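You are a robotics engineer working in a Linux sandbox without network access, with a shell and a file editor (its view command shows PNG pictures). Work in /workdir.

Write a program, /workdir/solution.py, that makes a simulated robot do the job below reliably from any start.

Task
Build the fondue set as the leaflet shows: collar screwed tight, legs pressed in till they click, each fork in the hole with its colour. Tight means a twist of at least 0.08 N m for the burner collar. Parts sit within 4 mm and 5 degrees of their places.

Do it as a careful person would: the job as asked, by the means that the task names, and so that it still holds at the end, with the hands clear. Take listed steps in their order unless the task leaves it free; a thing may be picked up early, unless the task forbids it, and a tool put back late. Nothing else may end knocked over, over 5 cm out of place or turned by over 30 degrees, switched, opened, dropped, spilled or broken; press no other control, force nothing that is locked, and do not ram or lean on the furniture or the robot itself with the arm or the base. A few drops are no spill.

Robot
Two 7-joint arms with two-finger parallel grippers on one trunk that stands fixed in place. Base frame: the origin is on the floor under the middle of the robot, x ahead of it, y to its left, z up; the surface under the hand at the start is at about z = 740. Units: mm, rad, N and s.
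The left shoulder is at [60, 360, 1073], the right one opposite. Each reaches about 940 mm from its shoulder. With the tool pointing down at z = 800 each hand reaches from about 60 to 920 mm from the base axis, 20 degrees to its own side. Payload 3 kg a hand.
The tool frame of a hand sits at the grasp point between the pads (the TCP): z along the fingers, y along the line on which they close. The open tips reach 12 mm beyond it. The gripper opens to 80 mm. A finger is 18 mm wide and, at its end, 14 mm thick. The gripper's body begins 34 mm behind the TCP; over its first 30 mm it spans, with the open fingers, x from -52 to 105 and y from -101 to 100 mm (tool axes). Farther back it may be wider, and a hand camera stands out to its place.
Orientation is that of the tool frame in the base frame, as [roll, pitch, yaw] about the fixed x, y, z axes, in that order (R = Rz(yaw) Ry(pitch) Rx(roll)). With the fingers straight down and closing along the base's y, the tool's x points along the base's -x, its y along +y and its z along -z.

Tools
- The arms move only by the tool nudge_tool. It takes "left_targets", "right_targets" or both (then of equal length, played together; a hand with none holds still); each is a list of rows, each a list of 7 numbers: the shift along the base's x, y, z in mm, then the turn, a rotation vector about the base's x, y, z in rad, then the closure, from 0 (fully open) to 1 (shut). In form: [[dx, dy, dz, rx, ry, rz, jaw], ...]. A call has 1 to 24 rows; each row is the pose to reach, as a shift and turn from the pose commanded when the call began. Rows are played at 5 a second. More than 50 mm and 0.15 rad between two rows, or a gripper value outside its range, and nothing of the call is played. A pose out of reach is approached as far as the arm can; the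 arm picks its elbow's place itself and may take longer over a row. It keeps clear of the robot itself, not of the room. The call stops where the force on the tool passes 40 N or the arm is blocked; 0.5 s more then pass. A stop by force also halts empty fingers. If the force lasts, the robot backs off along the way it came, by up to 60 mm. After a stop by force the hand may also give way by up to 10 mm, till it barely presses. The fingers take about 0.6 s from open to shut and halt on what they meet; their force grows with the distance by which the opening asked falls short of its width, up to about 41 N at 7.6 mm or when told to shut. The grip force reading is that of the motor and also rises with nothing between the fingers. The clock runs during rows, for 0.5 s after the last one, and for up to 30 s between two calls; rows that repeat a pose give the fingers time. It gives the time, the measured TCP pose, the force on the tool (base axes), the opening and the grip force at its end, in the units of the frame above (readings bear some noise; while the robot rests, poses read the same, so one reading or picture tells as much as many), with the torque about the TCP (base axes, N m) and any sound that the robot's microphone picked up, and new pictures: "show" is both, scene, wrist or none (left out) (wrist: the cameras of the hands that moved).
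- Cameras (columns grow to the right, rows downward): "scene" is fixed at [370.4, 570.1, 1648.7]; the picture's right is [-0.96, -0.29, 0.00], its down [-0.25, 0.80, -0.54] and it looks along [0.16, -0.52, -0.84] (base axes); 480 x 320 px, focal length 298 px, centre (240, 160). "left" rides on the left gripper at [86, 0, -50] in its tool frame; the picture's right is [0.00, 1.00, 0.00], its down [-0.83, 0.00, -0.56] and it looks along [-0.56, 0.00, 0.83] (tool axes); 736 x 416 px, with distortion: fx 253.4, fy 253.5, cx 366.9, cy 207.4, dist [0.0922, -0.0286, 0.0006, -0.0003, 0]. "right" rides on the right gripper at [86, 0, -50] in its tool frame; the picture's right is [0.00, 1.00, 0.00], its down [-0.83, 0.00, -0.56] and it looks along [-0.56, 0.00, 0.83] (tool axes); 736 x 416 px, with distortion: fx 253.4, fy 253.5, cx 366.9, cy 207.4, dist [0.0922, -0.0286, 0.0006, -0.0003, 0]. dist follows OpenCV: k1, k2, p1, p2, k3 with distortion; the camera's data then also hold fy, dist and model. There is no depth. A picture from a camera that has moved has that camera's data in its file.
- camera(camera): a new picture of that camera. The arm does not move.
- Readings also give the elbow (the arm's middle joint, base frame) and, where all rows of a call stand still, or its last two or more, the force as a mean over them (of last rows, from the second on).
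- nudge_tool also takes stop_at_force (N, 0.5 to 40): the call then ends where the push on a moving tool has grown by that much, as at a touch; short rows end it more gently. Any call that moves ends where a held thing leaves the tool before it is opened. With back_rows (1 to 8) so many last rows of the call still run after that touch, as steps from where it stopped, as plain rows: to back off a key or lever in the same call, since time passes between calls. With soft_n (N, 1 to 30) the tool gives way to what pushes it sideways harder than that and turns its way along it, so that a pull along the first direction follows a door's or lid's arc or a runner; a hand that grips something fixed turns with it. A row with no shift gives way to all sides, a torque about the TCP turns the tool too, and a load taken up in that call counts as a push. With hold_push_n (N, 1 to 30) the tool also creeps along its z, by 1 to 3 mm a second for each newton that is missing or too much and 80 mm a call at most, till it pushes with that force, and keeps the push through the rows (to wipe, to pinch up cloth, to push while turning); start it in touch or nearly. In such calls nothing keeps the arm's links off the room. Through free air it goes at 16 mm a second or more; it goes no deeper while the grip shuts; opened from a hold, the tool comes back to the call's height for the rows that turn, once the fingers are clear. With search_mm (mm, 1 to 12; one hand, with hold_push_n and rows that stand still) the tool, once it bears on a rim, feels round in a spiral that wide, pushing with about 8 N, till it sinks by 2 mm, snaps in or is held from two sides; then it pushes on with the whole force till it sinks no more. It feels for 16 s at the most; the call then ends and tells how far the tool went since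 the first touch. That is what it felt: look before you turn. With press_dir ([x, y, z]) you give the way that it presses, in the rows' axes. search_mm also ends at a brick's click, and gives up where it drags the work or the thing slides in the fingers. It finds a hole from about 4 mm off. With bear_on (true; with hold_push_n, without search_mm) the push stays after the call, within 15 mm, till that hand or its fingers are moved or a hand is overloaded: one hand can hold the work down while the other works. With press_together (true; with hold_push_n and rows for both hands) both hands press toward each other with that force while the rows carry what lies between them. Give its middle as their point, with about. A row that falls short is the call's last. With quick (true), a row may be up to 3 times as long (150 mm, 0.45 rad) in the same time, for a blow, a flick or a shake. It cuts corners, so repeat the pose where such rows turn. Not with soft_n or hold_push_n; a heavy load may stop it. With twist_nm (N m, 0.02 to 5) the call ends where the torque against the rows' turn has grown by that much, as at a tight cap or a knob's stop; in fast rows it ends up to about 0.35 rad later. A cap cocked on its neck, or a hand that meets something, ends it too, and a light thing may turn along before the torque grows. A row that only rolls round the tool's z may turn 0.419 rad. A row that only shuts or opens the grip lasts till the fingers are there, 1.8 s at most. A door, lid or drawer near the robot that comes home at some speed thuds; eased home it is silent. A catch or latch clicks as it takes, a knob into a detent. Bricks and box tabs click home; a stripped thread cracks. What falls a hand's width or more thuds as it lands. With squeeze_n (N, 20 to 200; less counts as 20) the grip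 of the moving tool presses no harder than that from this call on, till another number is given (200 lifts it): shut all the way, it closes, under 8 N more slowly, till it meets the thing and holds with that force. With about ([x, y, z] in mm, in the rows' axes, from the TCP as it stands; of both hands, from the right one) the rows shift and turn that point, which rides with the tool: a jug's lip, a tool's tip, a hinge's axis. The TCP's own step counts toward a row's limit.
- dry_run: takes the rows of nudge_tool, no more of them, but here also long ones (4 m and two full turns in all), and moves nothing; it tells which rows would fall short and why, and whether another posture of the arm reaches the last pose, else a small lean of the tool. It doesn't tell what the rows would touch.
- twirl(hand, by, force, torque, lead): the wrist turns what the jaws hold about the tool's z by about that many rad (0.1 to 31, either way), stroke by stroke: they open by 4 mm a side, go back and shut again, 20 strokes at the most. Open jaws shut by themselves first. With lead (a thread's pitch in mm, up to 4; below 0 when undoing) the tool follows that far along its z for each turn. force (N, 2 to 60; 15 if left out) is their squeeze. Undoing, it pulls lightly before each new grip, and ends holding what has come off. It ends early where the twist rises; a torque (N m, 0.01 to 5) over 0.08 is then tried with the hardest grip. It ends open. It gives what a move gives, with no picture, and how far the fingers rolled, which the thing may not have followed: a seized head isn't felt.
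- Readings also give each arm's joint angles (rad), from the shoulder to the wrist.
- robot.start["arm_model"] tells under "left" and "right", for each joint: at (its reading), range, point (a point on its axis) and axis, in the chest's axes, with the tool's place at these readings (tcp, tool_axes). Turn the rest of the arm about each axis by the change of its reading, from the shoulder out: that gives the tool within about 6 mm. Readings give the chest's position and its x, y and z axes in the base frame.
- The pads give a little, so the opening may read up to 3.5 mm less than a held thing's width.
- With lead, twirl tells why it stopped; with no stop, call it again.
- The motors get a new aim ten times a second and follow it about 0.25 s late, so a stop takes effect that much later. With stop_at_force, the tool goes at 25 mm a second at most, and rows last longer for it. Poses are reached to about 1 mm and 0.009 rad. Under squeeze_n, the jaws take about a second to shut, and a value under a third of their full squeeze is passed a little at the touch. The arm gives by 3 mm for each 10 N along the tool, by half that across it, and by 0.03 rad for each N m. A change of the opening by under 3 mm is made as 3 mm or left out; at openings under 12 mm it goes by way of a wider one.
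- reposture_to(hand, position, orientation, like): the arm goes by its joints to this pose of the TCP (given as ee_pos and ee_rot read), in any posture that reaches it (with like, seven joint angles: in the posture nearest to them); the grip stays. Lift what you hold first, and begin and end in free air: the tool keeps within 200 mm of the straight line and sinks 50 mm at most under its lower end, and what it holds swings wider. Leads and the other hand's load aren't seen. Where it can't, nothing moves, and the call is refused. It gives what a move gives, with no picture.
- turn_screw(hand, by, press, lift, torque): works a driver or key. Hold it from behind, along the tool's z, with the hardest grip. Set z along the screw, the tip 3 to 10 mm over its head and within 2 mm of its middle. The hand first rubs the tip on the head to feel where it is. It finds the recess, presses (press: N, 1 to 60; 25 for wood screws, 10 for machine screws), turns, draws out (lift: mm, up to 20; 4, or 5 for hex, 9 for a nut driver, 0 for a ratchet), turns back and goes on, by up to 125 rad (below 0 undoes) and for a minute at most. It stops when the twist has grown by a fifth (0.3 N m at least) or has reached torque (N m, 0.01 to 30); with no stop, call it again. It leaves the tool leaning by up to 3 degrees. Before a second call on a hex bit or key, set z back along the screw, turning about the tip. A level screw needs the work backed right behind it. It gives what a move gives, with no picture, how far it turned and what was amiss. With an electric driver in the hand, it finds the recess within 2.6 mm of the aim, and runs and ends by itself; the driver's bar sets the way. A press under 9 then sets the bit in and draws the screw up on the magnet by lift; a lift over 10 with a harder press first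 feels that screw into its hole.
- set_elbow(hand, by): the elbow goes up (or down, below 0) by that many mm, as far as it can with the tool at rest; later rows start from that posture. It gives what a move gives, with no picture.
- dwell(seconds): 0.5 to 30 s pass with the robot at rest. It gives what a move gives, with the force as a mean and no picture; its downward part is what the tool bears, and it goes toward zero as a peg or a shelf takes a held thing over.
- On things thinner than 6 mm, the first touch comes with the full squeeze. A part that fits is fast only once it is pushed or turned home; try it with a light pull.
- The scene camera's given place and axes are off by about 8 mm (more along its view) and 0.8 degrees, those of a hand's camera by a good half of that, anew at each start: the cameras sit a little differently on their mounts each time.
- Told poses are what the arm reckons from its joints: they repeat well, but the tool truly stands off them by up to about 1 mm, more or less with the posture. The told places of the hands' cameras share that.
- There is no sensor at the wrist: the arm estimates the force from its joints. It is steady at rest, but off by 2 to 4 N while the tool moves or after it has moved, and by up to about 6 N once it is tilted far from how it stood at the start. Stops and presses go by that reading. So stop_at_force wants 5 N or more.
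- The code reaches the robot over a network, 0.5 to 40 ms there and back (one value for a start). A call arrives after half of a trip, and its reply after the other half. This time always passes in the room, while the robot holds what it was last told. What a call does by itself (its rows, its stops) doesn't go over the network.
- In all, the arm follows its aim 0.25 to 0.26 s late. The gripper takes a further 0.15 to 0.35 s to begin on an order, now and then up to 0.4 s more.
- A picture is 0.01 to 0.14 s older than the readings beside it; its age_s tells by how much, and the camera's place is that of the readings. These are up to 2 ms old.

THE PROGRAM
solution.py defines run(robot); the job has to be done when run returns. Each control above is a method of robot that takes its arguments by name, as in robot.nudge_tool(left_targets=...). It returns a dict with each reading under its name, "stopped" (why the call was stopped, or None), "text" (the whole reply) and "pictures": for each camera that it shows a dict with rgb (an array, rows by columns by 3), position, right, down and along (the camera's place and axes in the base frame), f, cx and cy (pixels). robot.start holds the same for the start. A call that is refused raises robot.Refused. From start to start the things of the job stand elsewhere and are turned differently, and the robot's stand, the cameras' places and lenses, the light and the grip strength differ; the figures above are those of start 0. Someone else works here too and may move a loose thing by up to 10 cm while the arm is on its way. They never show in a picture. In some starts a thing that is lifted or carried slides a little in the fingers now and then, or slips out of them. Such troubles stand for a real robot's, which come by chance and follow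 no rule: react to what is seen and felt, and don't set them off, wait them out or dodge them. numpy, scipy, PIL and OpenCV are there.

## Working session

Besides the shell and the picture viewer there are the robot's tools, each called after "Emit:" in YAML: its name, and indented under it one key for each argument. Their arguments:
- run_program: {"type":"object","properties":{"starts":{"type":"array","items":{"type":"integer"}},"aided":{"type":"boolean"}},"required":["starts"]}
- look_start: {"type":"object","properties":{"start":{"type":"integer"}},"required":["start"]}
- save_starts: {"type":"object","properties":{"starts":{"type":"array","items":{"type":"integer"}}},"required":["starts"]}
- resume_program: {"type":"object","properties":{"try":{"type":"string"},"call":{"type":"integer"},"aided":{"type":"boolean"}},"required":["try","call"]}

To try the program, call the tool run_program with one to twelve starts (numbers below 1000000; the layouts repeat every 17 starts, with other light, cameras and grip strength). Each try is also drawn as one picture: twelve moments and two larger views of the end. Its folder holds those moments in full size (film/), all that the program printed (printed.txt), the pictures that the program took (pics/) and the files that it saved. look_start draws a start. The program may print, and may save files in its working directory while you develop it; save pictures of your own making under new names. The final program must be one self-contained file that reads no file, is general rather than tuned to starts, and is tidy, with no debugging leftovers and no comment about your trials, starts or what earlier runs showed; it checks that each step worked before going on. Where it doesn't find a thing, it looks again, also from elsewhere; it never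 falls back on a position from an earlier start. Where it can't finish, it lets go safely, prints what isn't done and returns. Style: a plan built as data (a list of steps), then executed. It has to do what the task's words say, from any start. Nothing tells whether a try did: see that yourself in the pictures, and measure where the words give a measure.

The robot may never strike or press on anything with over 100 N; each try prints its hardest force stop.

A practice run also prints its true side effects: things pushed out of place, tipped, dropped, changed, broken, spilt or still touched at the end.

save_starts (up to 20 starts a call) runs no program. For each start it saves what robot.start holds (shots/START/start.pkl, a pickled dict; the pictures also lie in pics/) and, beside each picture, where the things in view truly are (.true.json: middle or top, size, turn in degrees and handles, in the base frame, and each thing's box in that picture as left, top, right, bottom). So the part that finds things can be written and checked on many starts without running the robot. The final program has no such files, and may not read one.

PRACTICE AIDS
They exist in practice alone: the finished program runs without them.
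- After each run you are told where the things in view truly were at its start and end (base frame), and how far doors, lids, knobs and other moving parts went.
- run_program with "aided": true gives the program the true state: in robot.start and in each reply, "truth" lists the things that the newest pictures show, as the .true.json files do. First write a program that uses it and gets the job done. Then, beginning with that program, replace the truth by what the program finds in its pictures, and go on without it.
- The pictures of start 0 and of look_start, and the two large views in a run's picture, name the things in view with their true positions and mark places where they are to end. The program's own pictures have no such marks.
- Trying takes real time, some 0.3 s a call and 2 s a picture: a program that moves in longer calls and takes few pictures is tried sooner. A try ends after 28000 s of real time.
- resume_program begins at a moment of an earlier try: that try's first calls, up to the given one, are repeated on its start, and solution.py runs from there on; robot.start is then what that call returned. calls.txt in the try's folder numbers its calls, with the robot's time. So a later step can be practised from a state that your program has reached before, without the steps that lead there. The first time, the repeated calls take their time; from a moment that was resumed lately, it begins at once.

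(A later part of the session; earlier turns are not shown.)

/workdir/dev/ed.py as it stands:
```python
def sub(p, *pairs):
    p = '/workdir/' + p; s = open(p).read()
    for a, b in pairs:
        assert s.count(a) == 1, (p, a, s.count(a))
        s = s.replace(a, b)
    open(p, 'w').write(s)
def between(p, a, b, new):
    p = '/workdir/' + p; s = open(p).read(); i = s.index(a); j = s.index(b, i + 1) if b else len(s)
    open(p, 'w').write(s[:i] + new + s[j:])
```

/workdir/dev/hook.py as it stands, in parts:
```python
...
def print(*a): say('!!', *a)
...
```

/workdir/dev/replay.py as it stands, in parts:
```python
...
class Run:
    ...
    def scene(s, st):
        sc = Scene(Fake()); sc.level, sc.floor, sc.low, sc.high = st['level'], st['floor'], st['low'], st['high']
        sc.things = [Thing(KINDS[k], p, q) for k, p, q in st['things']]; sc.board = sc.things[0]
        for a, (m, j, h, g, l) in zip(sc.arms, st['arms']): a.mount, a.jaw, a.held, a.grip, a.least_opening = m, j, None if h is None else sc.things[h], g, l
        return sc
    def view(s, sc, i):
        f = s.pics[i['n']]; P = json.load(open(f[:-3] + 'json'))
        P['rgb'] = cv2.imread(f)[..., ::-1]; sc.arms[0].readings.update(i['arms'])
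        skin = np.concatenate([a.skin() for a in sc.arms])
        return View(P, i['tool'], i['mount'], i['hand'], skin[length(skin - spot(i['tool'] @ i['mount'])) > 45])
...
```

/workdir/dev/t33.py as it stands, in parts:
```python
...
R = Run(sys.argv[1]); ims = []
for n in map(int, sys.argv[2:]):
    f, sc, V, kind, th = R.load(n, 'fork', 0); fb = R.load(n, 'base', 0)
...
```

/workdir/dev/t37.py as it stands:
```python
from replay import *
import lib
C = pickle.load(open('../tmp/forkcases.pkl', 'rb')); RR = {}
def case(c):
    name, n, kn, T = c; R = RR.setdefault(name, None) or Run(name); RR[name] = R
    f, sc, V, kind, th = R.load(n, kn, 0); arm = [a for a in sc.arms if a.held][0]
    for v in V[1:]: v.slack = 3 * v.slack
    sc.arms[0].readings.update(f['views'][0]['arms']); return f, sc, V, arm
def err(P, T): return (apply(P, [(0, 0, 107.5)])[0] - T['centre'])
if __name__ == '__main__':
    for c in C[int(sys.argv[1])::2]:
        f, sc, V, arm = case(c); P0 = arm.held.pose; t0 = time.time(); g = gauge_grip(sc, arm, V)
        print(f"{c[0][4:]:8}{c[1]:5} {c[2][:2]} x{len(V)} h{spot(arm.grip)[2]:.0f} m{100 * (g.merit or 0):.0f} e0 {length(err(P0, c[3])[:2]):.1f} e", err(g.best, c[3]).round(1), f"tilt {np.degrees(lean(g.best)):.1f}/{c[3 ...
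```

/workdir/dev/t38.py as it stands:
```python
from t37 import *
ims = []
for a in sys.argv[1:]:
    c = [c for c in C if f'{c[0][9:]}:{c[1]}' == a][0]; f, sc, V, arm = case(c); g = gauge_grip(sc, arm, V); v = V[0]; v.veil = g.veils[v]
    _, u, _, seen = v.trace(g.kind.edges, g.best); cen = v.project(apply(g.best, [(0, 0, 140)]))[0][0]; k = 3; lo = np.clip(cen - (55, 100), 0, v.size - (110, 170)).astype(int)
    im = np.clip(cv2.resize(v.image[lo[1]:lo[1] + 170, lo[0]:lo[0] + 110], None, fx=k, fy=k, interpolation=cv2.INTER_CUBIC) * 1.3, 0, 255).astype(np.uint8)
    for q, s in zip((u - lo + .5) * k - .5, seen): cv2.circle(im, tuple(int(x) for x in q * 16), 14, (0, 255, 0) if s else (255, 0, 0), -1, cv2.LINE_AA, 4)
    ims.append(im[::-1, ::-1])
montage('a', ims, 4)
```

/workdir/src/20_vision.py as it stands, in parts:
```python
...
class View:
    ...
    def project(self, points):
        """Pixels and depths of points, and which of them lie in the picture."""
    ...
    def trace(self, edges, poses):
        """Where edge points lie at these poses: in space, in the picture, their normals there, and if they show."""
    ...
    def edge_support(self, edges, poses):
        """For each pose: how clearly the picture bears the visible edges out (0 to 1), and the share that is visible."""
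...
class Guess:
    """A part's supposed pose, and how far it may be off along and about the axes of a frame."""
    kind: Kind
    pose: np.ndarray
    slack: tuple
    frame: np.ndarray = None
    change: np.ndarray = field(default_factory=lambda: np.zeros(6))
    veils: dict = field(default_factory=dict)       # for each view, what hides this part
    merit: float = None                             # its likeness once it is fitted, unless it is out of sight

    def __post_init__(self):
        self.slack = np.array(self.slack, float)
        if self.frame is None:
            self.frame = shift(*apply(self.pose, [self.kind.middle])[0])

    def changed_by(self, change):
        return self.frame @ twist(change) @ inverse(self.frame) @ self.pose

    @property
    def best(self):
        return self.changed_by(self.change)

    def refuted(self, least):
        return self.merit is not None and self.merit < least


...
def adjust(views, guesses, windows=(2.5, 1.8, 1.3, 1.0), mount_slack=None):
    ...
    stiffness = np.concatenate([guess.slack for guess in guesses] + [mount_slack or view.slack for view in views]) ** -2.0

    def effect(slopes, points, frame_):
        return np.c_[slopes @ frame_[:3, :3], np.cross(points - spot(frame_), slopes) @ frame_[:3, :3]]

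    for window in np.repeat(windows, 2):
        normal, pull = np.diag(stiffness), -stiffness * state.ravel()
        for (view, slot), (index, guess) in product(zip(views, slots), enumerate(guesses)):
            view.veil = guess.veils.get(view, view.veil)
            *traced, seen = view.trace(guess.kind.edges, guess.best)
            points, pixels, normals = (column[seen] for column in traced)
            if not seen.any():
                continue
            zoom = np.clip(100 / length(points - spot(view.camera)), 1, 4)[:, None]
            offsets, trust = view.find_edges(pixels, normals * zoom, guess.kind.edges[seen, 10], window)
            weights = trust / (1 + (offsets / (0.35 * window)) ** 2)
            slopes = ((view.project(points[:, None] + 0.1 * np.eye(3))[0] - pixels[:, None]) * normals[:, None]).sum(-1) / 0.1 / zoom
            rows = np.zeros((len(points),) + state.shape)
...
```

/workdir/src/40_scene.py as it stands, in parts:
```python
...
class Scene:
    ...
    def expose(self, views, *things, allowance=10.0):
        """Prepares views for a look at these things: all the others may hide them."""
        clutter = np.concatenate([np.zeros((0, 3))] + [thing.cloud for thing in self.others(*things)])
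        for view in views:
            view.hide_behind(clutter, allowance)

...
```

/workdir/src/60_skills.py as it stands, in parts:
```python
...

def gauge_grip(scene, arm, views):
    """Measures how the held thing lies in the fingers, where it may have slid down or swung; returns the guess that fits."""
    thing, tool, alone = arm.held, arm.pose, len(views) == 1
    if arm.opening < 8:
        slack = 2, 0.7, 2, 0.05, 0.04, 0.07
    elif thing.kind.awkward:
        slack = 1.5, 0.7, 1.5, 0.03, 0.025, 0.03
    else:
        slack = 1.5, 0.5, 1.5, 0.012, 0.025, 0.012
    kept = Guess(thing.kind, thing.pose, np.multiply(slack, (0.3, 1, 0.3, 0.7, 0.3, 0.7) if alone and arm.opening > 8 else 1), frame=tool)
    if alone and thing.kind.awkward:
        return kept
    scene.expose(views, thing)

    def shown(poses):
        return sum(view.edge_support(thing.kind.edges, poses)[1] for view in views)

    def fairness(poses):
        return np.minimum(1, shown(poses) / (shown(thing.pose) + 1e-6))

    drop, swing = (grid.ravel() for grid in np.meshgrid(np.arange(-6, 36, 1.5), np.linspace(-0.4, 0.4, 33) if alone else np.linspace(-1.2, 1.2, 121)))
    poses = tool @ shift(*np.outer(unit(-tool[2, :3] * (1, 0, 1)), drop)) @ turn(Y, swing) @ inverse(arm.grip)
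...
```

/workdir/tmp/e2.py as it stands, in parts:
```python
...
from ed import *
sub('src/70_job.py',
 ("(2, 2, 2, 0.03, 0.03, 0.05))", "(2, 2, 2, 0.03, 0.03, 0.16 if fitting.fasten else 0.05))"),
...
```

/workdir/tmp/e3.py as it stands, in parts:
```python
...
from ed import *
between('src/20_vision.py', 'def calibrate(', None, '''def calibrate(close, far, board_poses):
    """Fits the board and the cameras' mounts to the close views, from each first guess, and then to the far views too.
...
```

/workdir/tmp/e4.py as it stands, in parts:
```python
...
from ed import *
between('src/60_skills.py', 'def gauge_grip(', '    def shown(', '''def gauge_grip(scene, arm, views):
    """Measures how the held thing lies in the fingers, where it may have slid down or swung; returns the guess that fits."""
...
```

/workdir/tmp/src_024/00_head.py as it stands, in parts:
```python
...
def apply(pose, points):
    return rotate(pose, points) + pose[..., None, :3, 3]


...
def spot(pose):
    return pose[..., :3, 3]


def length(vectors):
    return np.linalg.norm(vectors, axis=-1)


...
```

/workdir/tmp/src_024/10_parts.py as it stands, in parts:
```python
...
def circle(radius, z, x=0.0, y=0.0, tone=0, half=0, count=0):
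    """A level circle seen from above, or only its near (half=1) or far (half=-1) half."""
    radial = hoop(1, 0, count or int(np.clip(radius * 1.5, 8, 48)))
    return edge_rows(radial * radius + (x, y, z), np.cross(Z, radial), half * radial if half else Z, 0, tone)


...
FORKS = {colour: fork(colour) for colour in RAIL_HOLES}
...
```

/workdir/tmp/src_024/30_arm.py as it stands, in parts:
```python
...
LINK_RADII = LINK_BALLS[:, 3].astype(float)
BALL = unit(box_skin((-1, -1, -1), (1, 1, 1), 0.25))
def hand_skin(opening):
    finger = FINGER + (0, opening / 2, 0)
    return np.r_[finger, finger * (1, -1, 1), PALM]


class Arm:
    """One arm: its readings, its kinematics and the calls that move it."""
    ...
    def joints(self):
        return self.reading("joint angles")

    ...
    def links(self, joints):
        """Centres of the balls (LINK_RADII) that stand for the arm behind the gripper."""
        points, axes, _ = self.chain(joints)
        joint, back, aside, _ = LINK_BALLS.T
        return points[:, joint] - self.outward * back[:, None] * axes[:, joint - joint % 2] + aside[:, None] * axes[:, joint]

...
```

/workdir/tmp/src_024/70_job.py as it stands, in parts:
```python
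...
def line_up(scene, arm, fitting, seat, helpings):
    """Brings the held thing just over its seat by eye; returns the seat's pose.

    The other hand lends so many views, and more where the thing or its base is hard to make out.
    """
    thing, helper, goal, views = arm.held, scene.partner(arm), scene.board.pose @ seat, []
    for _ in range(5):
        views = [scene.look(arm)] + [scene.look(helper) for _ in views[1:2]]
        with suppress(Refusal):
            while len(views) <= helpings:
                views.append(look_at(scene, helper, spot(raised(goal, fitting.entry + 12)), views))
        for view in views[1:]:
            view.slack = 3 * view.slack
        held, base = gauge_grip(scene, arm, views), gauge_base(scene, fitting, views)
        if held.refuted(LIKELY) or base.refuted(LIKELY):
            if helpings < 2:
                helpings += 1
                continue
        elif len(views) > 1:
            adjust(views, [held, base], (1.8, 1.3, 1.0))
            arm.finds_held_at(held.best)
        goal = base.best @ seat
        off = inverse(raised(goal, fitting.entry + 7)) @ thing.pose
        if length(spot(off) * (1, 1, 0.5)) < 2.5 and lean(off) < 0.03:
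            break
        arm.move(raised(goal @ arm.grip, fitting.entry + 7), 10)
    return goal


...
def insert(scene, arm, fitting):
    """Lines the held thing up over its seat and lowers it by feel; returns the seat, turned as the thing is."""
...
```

View /workdir/tmp/a.png

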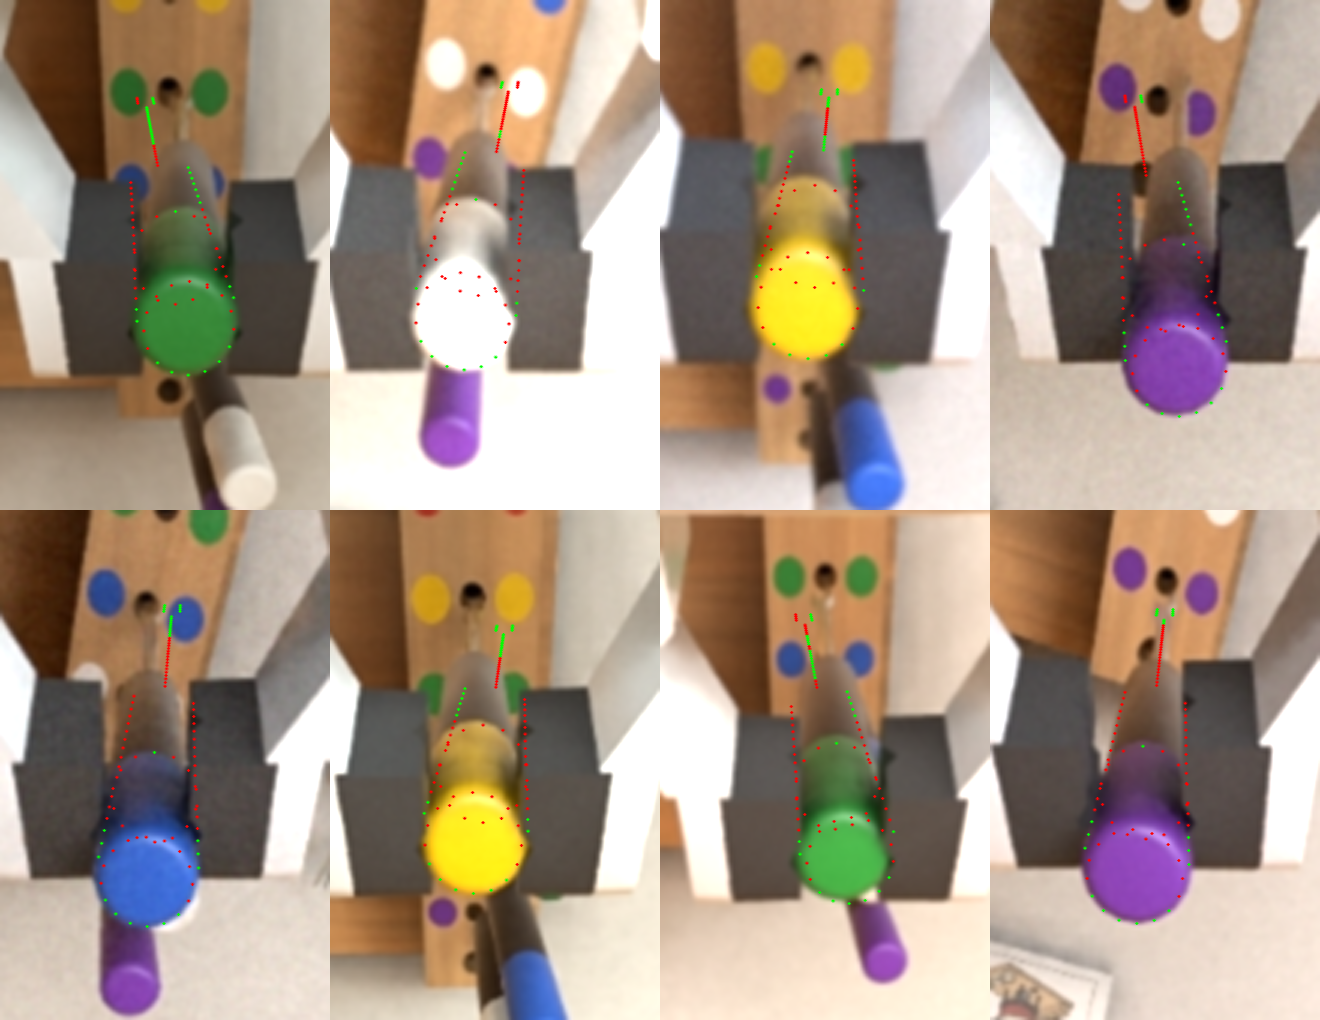

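```bash
cd /workdir/dev; cat > t39.py <<'EOF'
from t37 import *
mode = sys.argv[1]
import replay
if 'v' in mode:
    def skin(self):
        balls = self.links(self.joints[None])[0, :, None] + LINK_RADII[:, None, None] * BALL
        return np.r_[apply(self.pose, hand_skin(self.opening + 7)), balls.reshape(-1, 3)]
    Arm.skin = skin
if 'c' in mode:
    for k in FORKS.values(): k.outlines = list(k.outlines) + [circle(float(os.environ.get('R', 5.8)), float(os.environ.get('ZZ', 124)), tone=1, half=1, count=30)]
if 'l' in mode:
    def home_in(views, guess, rounds=4, count=400):
        noise = np.random.default_rng(0).standard_normal((rounds, count, 6)); noise[:, 0] = 0
        edges = guess.kind.edges[::1 + len(guess.kind.edges) // 160]
        for k in range(rounds):
            changes = guess.change + noise[k] * guess.slack * 0.45 ** k
            poses = guess.changed_by(changes)
            supports, shares = np.stack([view.edge_support(edges, poses) for view in views], 1)
            merit = ((supports - 0.25) * shares).sum(0) / (shares.sum(0).mean() + 0.05) - 0.004 * ((changes / guess.slack) ** 2).sum(1)
            guess.change = changes[np.argmax(merit)]
    lib.home_in = home_in
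E = []; bad = []
for c in C:
    f, sc, V, arm = case(c)
    if spot(arm.grip)[2] < 190: continue
    g = gauge_grip(sc, arm, V); e = err(g.best, c[3]); E.append(np.r_[length(e[:2]), abs(e[2]), g.merit or 0])
    if E[-1][0] > 3: bad.append(f'{c[0][9:]}:{c[1]}={E[-1][0]:.0f}')
E = np.array(E); print(mode, len(E), 'xy', np.percentile(E[:, 0], [50, 75, 90, 97]), 'z', np.percentile(E[:, 1], [50, 90]), 'm', np.percentile(E[:, 2], [0, 10, 50]), *bad)
EOF
export OMP_NUM_THREADS=1; (for m in v vc; do python3 t39.py $m; done > ../tmp/f1.txt 2>&1 & for m in c vcl; do python3 t39.py $m; done > ../tmp/f2.txt 2>&1; wait); cat ../tmp/f1.txt ../tmp/f2.txt
```

```text
v 86 xy [1.08 2.74 4.9  8.94] z [0.6  2.17] m [0.29 0.36 0.47] 1:486=3 1:593=6 1:660=4 7:554=6 7:557=4 2:545=3 2:548=5 2:598=5 2:708=5 2:711=9 2:714=11 2:787=7 2:836=4 5:571=4 5:574=5 5:648=4 5:651=3 5:702=9 5:708=4 5:759=10
vc 86 xy [1.28 2.35 4.44 8.79] z [0.6  2.28] m [0.29 0.36 0.45] 1:486=3 1:660=4 7:554=7 2:545=3 2:548=5 2:598=5 2:708=4 2:711=9 2:714=11 2:787=4 5:574=3 5:648=4 5:702=9 5:708=5 5:759=10
c 86 xy [1.76 3.09 5.03 8.41] z [0.77 2.13] m [0.28 0.42 0.48] 27:534=4 27:537=5 27:563=8 27:568=6 27:615=9 27:670=10 27:844=3 27:911=4 27:939=4 27:1014=4 7:513=3 7:554=6 7:557=4 2:545=3 2:548=5 2:708=6 2:711=9 2:787=4 2:836=5 5:513=4 5:702=4 5:708=3 5:759=5
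vcl 86 xy [1.25 2.3  3.95 5.65] z [0.62 2.26] m [0.29 0.37 0.45] 13:749=4 1:486=3 1:660=4 7:554=7 7:599=4 2:545=3 2:548=5 2:598=5 2:711=9 2:714=11 2:787=4 2:836=4 5:574=3 5:610=3 5:702=4 5:759=4
```

```bash
cd /workdir/dev; python3 - <<'EOF'
s=open('t39.py').read(); s=s.replace("E = []; bad = []\nfor c in C:", "E = []; bad = []\nfor c in C * (__name__ == '__main__'):").replace("E = np.array(E); print", "if E: E = np.array(E); print"); open('t39.py','w').write(s)
s=open('t38.py').read(); s=s.replace('from t37','from t39').replace('sys.argv[1:]','sys.argv[2:]').replace("    ims.append(im[::-1, ::-1])", """    ims.append(im[::-1, ::-1]); v = V[1]; v.veil = g.veils[v]; _, u, _, seen = v.trace(g.kind.edges, g.best); cen = v.project(apply(g.best, [(0, 0, 100)]))[0][0]; lo = np.clip(cen - (35, 85), 0, v.size - (70, 170)).astype(int)
    im = np.clip(cv2.resize(v.image[lo[1]:lo[1] + 170, lo[0]:lo[0] + 70], None, fx=k, fy=k, interpolation=cv2.INTER_CUBIC) * 1.3, 0, 255).astype(np.uint8)
    for q, s in zip((u - lo + .5) * k - .5, seen): cv2.circle(im, tuple(int(x) for x in q * 16), 10, (0, 255, 0) if s else (255, 0, 0), -1, cv2.LINE_AA, 4)
    ims[-1] = np.hstack([ims[-1], im[::-1, ::-1]]); print(a, spot(arm.grip), g.change[:3], np.degrees(g.change[3:]), err(g.best, c[3]))""").replace("ims, 4)", "ims, 3)"); open('t38.py','w').write(s)
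EOF
python3 t38.py vcl 2:711 2:548 5:702 1:660 7:554 13:749
```

```text
2:711 [  4.71   0.05 206.44] [-1.49 -0.07  0.85] [ 0.62 -1.16  1.65] [-5.29  6.96  2.26]
2:548 [  5.11   0.27 207.03] [-0.64 -0.17  0.37] [ 0.3  -0.04  0.78] [-0.87  4.81  1.18]
5:702 [  4.93  -0.03 207.48] [-1.84  0.28  0.86] [ 0.18 -0.78  0.77] [ 2.11  3.56 -0.54]
1:660 [  4.33   0.11 204.56] [-0.15 -0.28 -0.41] [-0.37  0.02 -1.7 ] [-0.18 -3.57 -0.02]
7:554 [  6.55   0.51 203.08] [ 1.32 -0.5   2.61] [ 0.13  2.67 -0.92] [-5.59 -3.48  2.27]
13:749 [  4.73  -0.65 204.29] [-0.34 -0.2   0.21] [-0.29 -0.39 -1.34] [-2.16 -2.97 -0.28]
```

View /workdir/tmp/a.png

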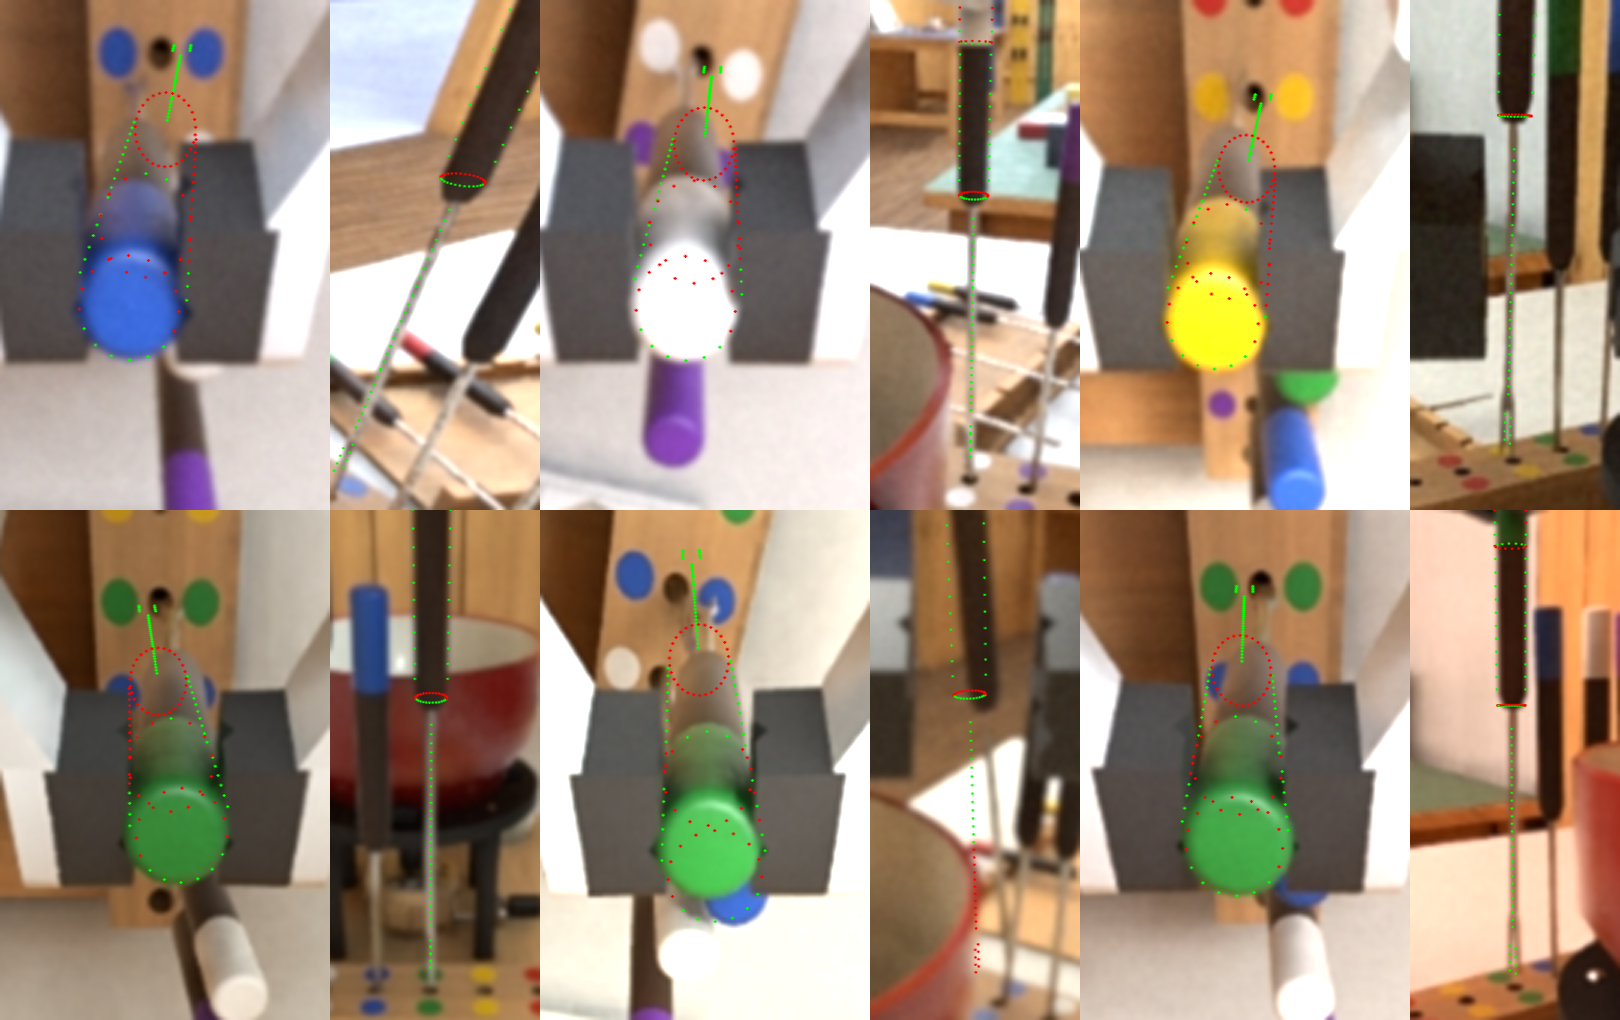

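```bash
cd /workdir; cat > tmp/e5.py <<'EOF'
import sys; sys.path.insert(0, '/workdir/dev')
from ed import *
between('src/60_skills.py', 'def gauge_grip(', '    def shown(', '''def gauge_grip(scene, arm, views):
    """Measures how the held thing lies in the fingers, where it may have slid down or swung; returns the guess that fits."""
    thing, tool, alone = arm.held, arm.pose, len(views) == 1
    if thing.kind in FORKS.values():
        views = views[1:]       # its own hand's camera sees it end on
        slack = (1.5, 0.7, 1.5, 0.03, 0.025, 0.03) if len(views) > 1 else (1.5, 0.4, 1.5, 0.004, 0.025, 0.004)
    else:
        slack = (2, 0.7, 2, 0.05, 0.04, 0.07) if arm.opening < 8 else (1.5, 0.5, 1.5, 0.012, 0.025, 0.012)
    kept = Guess(thing.kind, thing.pose, np.multiply(slack, (0.3, 1, 0.3, 0.7, 0.3, 0.7) if alone and arm.opening > 8 else 1), frame=tool)
    if alone and thing.kind.awkward:
        return kept
    scene.expose(views, thing)

''')
sub('src/20_vision.py', ('''            view.veil = guess.veils.get(view, view.veil)
''', '''            if guess.veils and view not in guess.veils:
                continue
            view.veil = guess.veils.get(view, view.veil)
'''), ("# for each view, what hides this part", "# the views that count for it, if not all, and what hides it in each"))
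sub('src/70_job.py', ("fitting.entry + 12)), views))", "fitting.entry + 12)), views[-1:]))"))
EOF
python3 tmp/e5.py; cd dev; sed -i 's/E\[-1\]\[0\]:.0f}/E[-1][0]:.0f}(x{len(V)},{length(err(P0, c[3])[:2]):.0f})/; s/    g = gauge_grip(sc, arm, V); e/    P0 = arm.held.pose; g = gauge_grip(sc, arm, V); e/' t39.py
export OMP_NUM_THREADS=1; (for m in h; do python3 t39.py $m; done > ../tmp/f1.txt 2>&1 & for m in hl; do python3 t39.py $m; done > ../tmp/f2.txt 2>&1; wait); cat ../tmp/f1.txt ../tmp/f2.txt
```

```text
h 86 xy [1.3  3.14 6.07 7.86] z [0.71 2.46] m [0.43 0.48 0.61] 27:537=4(x2,4) 27:563=4(x3,5) 27:568=5(x3,6) 27:615=7(x3,9) 27:621=7(x3,9) 27:670=8(x2,10) 27:673=8(x2,8) 27:676=8(x2,8) 27:679=8(x2,8) 27:703=5(x3,9) 27:709=5(x3,8) 27:757=7(x3,10) 27:763=5(x3,9) 2:548=3(x2,3) 2:649=3(x3,5) 2:711=5(x2,5) 2:714=7(x2,7) 2:833=3(x2,8) 5:610=63(x2,1) 5:702=4(x3,4) 5:708=4(x3,4) 5:759=5(x3,5)
hl 86 xy [1.24 3.14 6.07 8.19] z [0.76 2.36] m [0.41 0.48 0.61] 27:537=4(x2,4) 27:563=4(x3,5) 27:568=5(x3,6) 27:615=7(x3,9) 27:621=7(x3,9) 27:670=8(x2,10) 27:673=8(x2,8) 27:676=8(x2,8) 27:679=8(x2,8) 27:703=5(x3,9) 27:709=5(x3,8) 27:757=11(x3,10) 27:763=5(x3,9) 2:548=3(x2,3) 2:649=3(x3,5) 2:711=5(x2,5) 2:714=7(x2,7) 2:833=3(x2,8) 5:610=63(x2,1) 5:702=4(x3,4) 5:708=4(x3,4) 5:759=5(x3,5)
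```

```bash
cd /workdir; ls; ls dev src runs | head -150; wc -l src/*.py
```

```text
__pycache__
dev
pics
runs
shots
solution.py
src
start0
tmp
dev:
base0.py
build.sh
cal0.pkl
cals.pkl
cam0.py
e1.py
e2.py
e3.py
e4.py
e5.py
ed.py
fake.py
forks.py
from.py
gaps.py
hook.py
lib.py
m1.py
m2.py
m3.py
m4.py
m5.py
meas.py
merits.py
moves.py
pos.pkl
replay.py
resume.sh
show.sh
t1.py
t10.py
t11.py
t12.py
t13.py
t14.py
t15.py
t16.py
t17.py
t18.py
t19.py
t2.py
t20.py
t21.py
t22.py
t23.py
t24.py
t25.py
t26.py
t27.py
t28.py
t29.py
t3.py
t30.py
t31.py
t32.py
t33.py
t34.py
t35.py
t36.py
t37.py
t38.py
t39.py
t4.py
t5.py
t6.py
t7.py
t8.py
t9.py
tl.py
v1.py
v2.py
v3.py
x1.py
x2.py
x3.py

runs:
002_start1
003_start0
004_start0
005_start0
006_start0
006_start1
006_start2
006_start3
006_start4
006_start5
006_start6
006_start7
006_start8
007_start10
007_start11
007_start12
007_start13
007_start14
007_start15
007_start16
007_start9
008_start0
009_start0
010_start0
011_start0
012_start0
013_start0
014_start0
015_start0
016_start0
017_start0
018_start0
019_start0
020_start0
021_start0
022_start0
023_start1
023_start10
023_start11
023_start12
023_start2
023_start3
023_start4
023_start5
023_start6
023_start7
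023_start8
023_start9
024_start13
024_start14
024_start15
024_start16
024_start21
024_start27

src:
00_head.py
10_parts.py
20_vision.py
30_arm.py
40_scene.py
50_grips.py
60_skills.py
70_job.py
  114 src/00_head.py
  186 src/10_parts.py
  353 src/20_vision.py
  203 src/30_arm.py
  319 src/40_scene.py
  167 src/50_grips.py
  195 src/60_skills.py
  310 src/70_job.py
 1847 total
```

```bash
cd /workdir; cat src/00_head.py src/10_parts.py
```

```text
"""Builds the fondue set in the order of its leaflet.

The hand cameras are calibrated on the board, every part is found by matching a model of its edges
and colours, and PLAN (at the end of the file) is then worked off step by step.
Lengths are in mm, angles in rad, forces in N. A pose is a 4 x 4 matrix.
"""
from contextlib import contextmanager, suppress
from dataclasses import dataclass, field, replace
from functools import cached_property
from itertools import product

import cv2
import numpy as np
from scipy.spatial import cKDTree
from scipy.spatial.transform import Rotation

X, Y, Z = np.eye(3)


class Trouble(Exception):
    """An action did not come out as it should."""


class Refusal(Trouble):
    """Something could not be done, but nothing has come to harm."""


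# ------------------------------------------------------------------------------------------ geometry

def shift(x=0.0, y=0.0, z=0.0):
    """Translation; the arguments may be arrays, which gives a stack of poses."""
    offset = np.stack(np.broadcast_arrays(x, y, z), -1)
    pose = np.tile(np.eye(4), offset.shape[:-1] + (1, 1))
    pose[..., :3, 3] = offset
    return pose


def turn(axis, angle=1.0):
    """Rotation by the vector axis * angle; an array of angles gives a stack of poses."""
    vector = np.asarray(angle, float)[..., None] * np.asarray(axis, float)
    pose = np.tile(np.eye(4), vector.shape[:-1] + (1, 1))
    pose[..., :3, :3] = Rotation.from_rotvec(vector.reshape(-1, 3)).as_matrix().reshape(vector.shape + (3,))
    return pose


def inverse(pose):
    return np.linalg.inv(pose)


def apply(pose, points):
    return rotate(pose, points) + pose[..., None, :3, 3]


def rotate(pose, vectors):
    return np.asarray(vectors) @ np.swapaxes(pose[..., :3, :3], -1, -2)


def spot(pose):
    return pose[..., :3, 3]


def length(vectors):
    return np.linalg.norm(vectors, axis=-1)


def unit(vectors):
    return vectors / np.maximum(length(vectors), 1e-9)[..., None]


def turn_between(start, end):
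    """Rotation vector, in base axes, that takes one orientation to the other."""
    return Rotation.from_matrix(end[..., :3, :3] @ np.swapaxes(start[..., :3, :3], -1, -2)).as_rotvec()


def heading(pose):
    """The turn about the vertical that is left of a pose once its lean is taken out."""
    return np.arctan2(pose[..., 1, 0] - pose[..., 0, 1], pose[..., 0, 0] + pose[..., 1, 1])


def lean(pose):
    return np.arccos(np.clip(pose[..., 2, 2], -1, 1))


def raised(pose, height):
    return shift(z=height) @ pose


def swung(pose, rotation, pivot):
    """The pose turned about a point by a rotation vector in base axes."""
    return shift(*pivot) @ turn(rotation) @ shift(*-pivot) @ pose


def spread_over(start, end, gap):
    return np.linspace(start, end, max(2, int(np.ceil(np.max(length(np.atleast_1d(np.subtract(end, start)))) / gap)) + 1))


def box_skin(low, high, gap=5.0):
    """Points on the surface of a box."""
    grid = np.stack(np.meshgrid(*(spread_over(a, b, gap) for a, b in zip(low, high))), -1).reshape(-1, 3)
    return grid[(np.isclose(grid, low) | np.isclose(grid, high)).any(1)]


def hoop(radius, z, count, x=0.0, y=0.0, first=0.0):
    angle = first + np.arange(count) * 2 * np.pi / count
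    return np.c_[x + radius * np.cos(angle), y + radius * np.sin(angle), np.full(count, float(z))]


def lathe_skin(*profile, gap=5.0):
    """Points on the surface that a profile of (radius, z) corners sweeps about the z axis."""
    outline = np.concatenate([spread_over(a, b, gap) for a, b in zip(profile, profile[1:])])
    return np.concatenate([hoop(r, z, int(2 * np.pi * r / gap) + 1) for r, z in outline])


DOWN = turn(Y, np.pi)


# --------------------------------------------------------------------------------------------- parts

WIRE = 2


def edge_rows(points, tangents, facing, limb, tone):
    """Edge points: place, direction, the way the face looks, a rod's radius, and which side is brighter.

    Seen from the camera, tone +1 means brighter on the right of the direction (outside a circle or rod),
    0 means either way, and WIRE stands for a rod so thin that it shows as a line.
    """
    count = len(points)
    return np.c_[points, np.broadcast_to(tangents, (count, 3)), np.broadcast_to(facing, (count, 3)),
                 np.full(count, float(limb)), np.full(count, float(tone))]


def circle(radius, z, x=0.0, y=0.0, tone=0, half=0, count=0):
    """A level circle seen from above, or only its near (half=1) or far (half=-1) half."""
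    radial = hoop(1, 0, count or int(np.clip(radius * 1.5, 8, 48)))
    return edge_rows(radial * radius + (x, y, z), np.cross(Z, radial), half * radial if half else Z, 0, tone)


def line(start, end, tone=0, facing=Z, limb=0.0, gap=5.0):
    marks = spread_over(np.array(start, float), end, gap)
    return edge_rows((marks[1:] + marks[:-1]) / 2, unit(marks[-1] - marks[0]), facing, limb, tone)


def rod(start, end, radius, tone=0, gap=5.0):
    """The two outlines of a cylinder, wherever they lie for the camera."""
    return np.r_[line(start, end, tone, 0, radius, gap), line(end, start, tone, 0, radius, gap)]


def post(radius, low, high, x=0.0, y=0.0, tone=0, gap=5.0):
    return rod((x, y, low), (x, y, high), radius, tone, gap)


def frame(x0, x1, y0, y1, z, tone=0, gap=8.0):
    corners = [(x0, y0, z), (x1, y0, z), (x1, y1, z), (x0, y1, z)]
    return np.concatenate([line(a, b, tone, gap=gap) for a, b in zip(corners, corners[1:] + corners[:1])])


def flanks(x, y, low, high, count=8):
    """The upright and lower edges of the four sides of a block."""
    corners, up = np.array([(-x, -y, low), (x, -y, low), (x, y, low), (-x, y, low)]), (high - low) * Z
    return np.concatenate([line(p, q, facing=unit(np.cross(b - a, Z)), gap=np.clip(length(q - p) / count, 5, 10))
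                           for a, b in zip(corners, np.roll(corners, -1, 0)) for p, q in ((a, b), (a, a + up), (b, b + up))])


@dataclass(eq=False)
class Kind:
    """What a part looks like and how much room it takes, in its own frame."""
    name: str
    skin: np.ndarray
    outlines: list = ()
    swatches: list = ()             # (colour, points); a part without a hub is searched for by the first point
    rests: list = (np.eye(4),)      # its poses when it lies on a top at z = 0, the usual one first
    folds: int = 1                  # it looks the same so many times in a turn; 0 if it is round
    swing: float = np.pi            # how far it may be turned either way
    hub: int = 0                    # so many of its first outlines are round about z; it is searched for by those
    awkward: bool = False           # it takes the other hand's camera to see how it lies in the fingers

    @cached_property
    def edges(self):
        return np.concatenate(self.outlines).astype(np.float32)

    @cached_property
    def middle(self):
        return (self.skin.min(0) + self.skin.max(0)) / 2

    @cached_property
    def radius(self):
        return length(self.skin - self.middle).max()


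TABLE_LEVEL = 740.0
BOARD_TOP = 25.5
RECESS_DEPTH = 12.0
SOCKETS = [(x, y) for x in (45.3, -45.3) for y in (45.3, -45.3)]
BOWL_RECESSES = [(x, -135.0) for x in (66.0, 0.0, -66.0)]
PINS = [(-58, 10.5), (-58, -10.5), (-88, 145), (88, 145)]
RAIL_HOLES = dict(zip(("red", "yellow", "green", "blue", "white", "purple"), np.arange(-65.0, 66, 26)))
LYING = turn(Y, -np.pi / 2)

BOARD = Kind(
    "board",
    np.concatenate([box_skin((-105, -175, -BOARD_TOP), (105, 175, 0))]
                   + [lathe_skin((3, 0), (3, 16)) + (x, y, 0) for x, y in PINS]),
    [circle(27.2, 0, tone=1), frame(-105, 105, -175, 175, 0, gap=10), flanks(105, 175, -22.2, 0),
     np.concatenate([circle(25.2, 0, x, y, tone=1) for x, y in BOWL_RECESSES]),
     np.concatenate([circle(7.85, 0, x, y, tone=1) for x, y in SOCKETS]),
     np.concatenate([circle(4.0, 0, x, y, tone=1) for x, y in SOCKETS])],
    [("wood", [(x, y, 0) for y in (-165, 165, 0) for x in (-92, 92)]),
     ("table", [(x, y, -BOARD_TOP) for x, y in ((0, 205), (0, -205), (140, 100), (140, -100), (-130, 100), (-130, -100))])],
    [shift(z=BOARD_TOP)], hub=1)

BURNER = Kind(
    "burner bowl",
    np.concatenate([lathe_skin((0, 0), (26.4, 0), (26.4, 26)), box_skin((-62, -6, 13), (-26, 6, 16)),
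                    box_skin((-85, -6.5, 13), (-62, 6.5, 26))]),
    [circle(26.3, 25.9), circle(23.4, 26, tone=1), post(26.3, 4, 24),
     line((-60, -6, 15.7), (-29, -6, 15.7), gap=4), line((-29, 6, 15.7), (-60, 6, 15.7), gap=4),
     rod((-83, 0, 20), (-64, 0, 20), 6.9, tone=1, gap=3)],
    [("black", [(-73, 0, 24), (-79, 0, 24), (-67, 0, 24)]), ("light", [(-73, 22, 10), (-73, -22, 10), (-104, 0, 10)])], hub=2)

CUP = Kind(
    "fuel cup", lathe_skin((0, 0), (22, 0), (22, 33), (0, 33)),
    [circle(22, 33), circle(20.2, 33, tone=1), post(22, 4, 31)],
    [("blue", np.r_[[(0, 0, 33)], hoop(15, 33, 6)])], folds=0)

COLLAR = Kind(
    "burner collar", lathe_skin((30, 0), (30, 25), (12.5, 25)),
    [circle(29.3, 24.9), circle(12.8, 25, tone=1), post(29.7, 3, 12), post(29.4, 20, 24, gap=2),
     np.concatenate([circle(2.3, 25, x, y, tone=1)[::2] for x, y, _ in hoop(20.7, 0, 12)])],
    [("dim", [(0, 0, 25)]), ("light", hoop(16, 25, 4))], folds=12)

SNUFFER = Kind(
    "snuffer", lathe_skin((0, 0), (11, 0), (11, 6), (17.4, 6), (17.4, 9), (8.2, 9), (8.2, 26), (0, 26)),
    [circle(17.4, 8.9), circle(16.9, 5.9, half=1), post(8, 10, 23, tone=1, gap=2.5), circle(7.2, 8.9, tone=1, half=1),
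     circle(7.8, 25.4, tone=1, half=-1)],
    [("black", np.r_[[(0, 0, 22)], hoop(4, 24, 3)]), ("light", hoop(28, 5, 6))], folds=0)

LEG = Kind(
    "stand leg", lathe_skin((0, 0), (3, 0), (3, 10), (6.2, 10), (6.2, 95), (3, 95), (3, 107), (0, 107)),
    [post(6.2, 12, 93, tone=1), circle(6.0, 10, tone=1, half=1, count=18), circle(6.2, 95, tone=1, half=-1, count=18), post(3, 97, 106, gap=2)],
    [("black", [(0, 0, z) for z in (52, 20, 36, 68, 84)])],
    [shift(z=7), shift(z=6.2) @ LYING], folds=0)

RING = Kind(
    "pot ring",
    np.concatenate([lathe_skin((45, 0), (76, 0), (76, 9), (45, 9), (45, 0))]
                   + [apply(turn(Z, k * np.pi / 2), box_skin((58, -6, 9), (66, 6, 17))) for k in range(4)]),
    [circle(75.7, 9, tone=1, half=-1), circle(75.6, 0, tone=1, half=1), circle(45.4, 8.7, tone=-1, half=1), circle(45, 0.8, tone=-1, half=-1),
     np.concatenate([circle(3.6, 9, x, y, tone=1) for x, y in SOCKETS])],
    [("black", hoop(60, 9, 8)), ("light", np.r_[hoop(25, 0, 3), hoop(95, 0, 4)])], folds=4, hub=4)

POT = Kind(
    "cheese pot",
    np.concatenate([lathe_skin((0, 0), (54, 0), (67, 25), (72, 71.5)),
                    apply(shift(72, 0, 55) @ turn(Y, 1.41), lathe_skin((10, 0), (10, 80), (0, 80)))]),
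    [circle(71.8, 70.9, half=-1), circle(68.6, 71.4, tone=-1), post(70.9, 56, 68, gap=3), rod((84, 0, 57), (147, 0, 67.4), 10.4, tone=1, gap=4)],
    [("black", [(x, 0, 43 + x / 6) for x in (115, 95, 138)]), ("light", np.r_[[(115, 26, 60), (115, -26, 60)], hoop(40, 70, 5)])],
    hub=2, awkward=True)

BOWL = Kind(
    "pickle bowl", lathe_skin((0, 0), (24, 0), (24, 12), (28, 24), (28, 42)),
    [circle(27.7, 41.3, half=-1), circle(24.9, 42, tone=1), circle(23.7, 0.7, half=1), post(27.4, 24, 40, gap=3), post(23.8, 2, 11, gap=3)],
    [("beige", np.r_[[(0, 0, 42)], hoop(14, 42, 5)])], folds=0)

RAIL = Kind(
    "fork rail", box_skin((-100, -22, 0), (100, 22, 45)),
    [frame(-100, 100, -22, 22, 45),
     np.concatenate([circle(6.0, 45, x, y) for x in RAIL_HOLES.values() for y in (-13.5, 13.5)]),
     np.concatenate([circle(3.8, 45, x, tone=1) for x in RAIL_HOLES.values()]),
     circle(3.3, 45, -88, tone=1), circle(5.3, 45, 88, tone=1), flanks(100, 22, 0, 45)],
    [(colour, [(x, -13.5, 45), (x, 13.5, 45)]) for colour, x in RAIL_HOLES.items()])


def fork(colour):
    swatches = [(colour, [(0, 0, z) for z in (200, 191, 209)]), ("black", [(0, 0, z) for z in (152, 128, 178)])]
    return Kind(
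        colour + " fork", lathe_skin((3.5, 0), (3.5, 25), (1.5, 30), (1.5, 120), (6.5, 122), (6.5, 215), (0, 215)),
        [post(6.0, 128, 183, tone=1), post(6.15, 187, 213), circle(6.2, 185.1, half=1, count=14), circle(5.4, 214.6, half=-1, count=16),
         line((0, 0, 24), (0, 0, 116), WIRE, 0, gap=3.5), *(line((0, y, 2), (0, y, 18), WIRE, 0) for y in (-2.5, 2.5))],
        swatches[::-1] if colour == "white" else swatches, [shift(z=20) @ LYING, shift(z=6.5) @ LYING], folds=0, awkward=True)


FORKS = {colour: fork(colour) for colour in RAIL_HOLES}

LEAFLET = Kind(
    "leaflet", box_skin((0, -216, -3), (306, 216, 0), gap=7),
    [frame(0, 306, -216, 216, 0, gap=14), frame(13, 72, -178, -80, 0, tone=1, gap=6)],
    [("wood", [(x, y, 0) for x in (20, 64) for y in (-105, -150)]), ("white", [(42, y, 0) for y in (-195, -62, 100)])],
    [turn(Y, -np.pi / 3)], swing=0.4)

BLOCK_HOLES = [shift(x, 0, 7) for x in (-54, -18, 18, 54)]
LEG_BLOCK = Kind(
    "leg block", box_skin((-72, -22, 0), (72, 22, 17)),
    [frame(-72, 72, -22, 22, 17)] + [LEG.edges + np.r_[spot(hole), np.zeros(8)] for hole in BLOCK_HOLES],
    [("black", [(x, 0, z) for z in (80, 35) for x in (-18, 54, -54, 18)]), ("wood", [(x, y, 17) for x in (-36, 36) for y in (-15, 15)])],
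    folds=2)

FORK_IN_RACK = shift(141, 0, 20) @ LYING
FORK_RACK = Kind("fork rack", np.concatenate([box_skin((-42, -105, 0), (88, 105, 6))]
                                             + [box_skin((x, -105, 6), (x + 10, 105, 21)) for x in (-42, 78)]))
```

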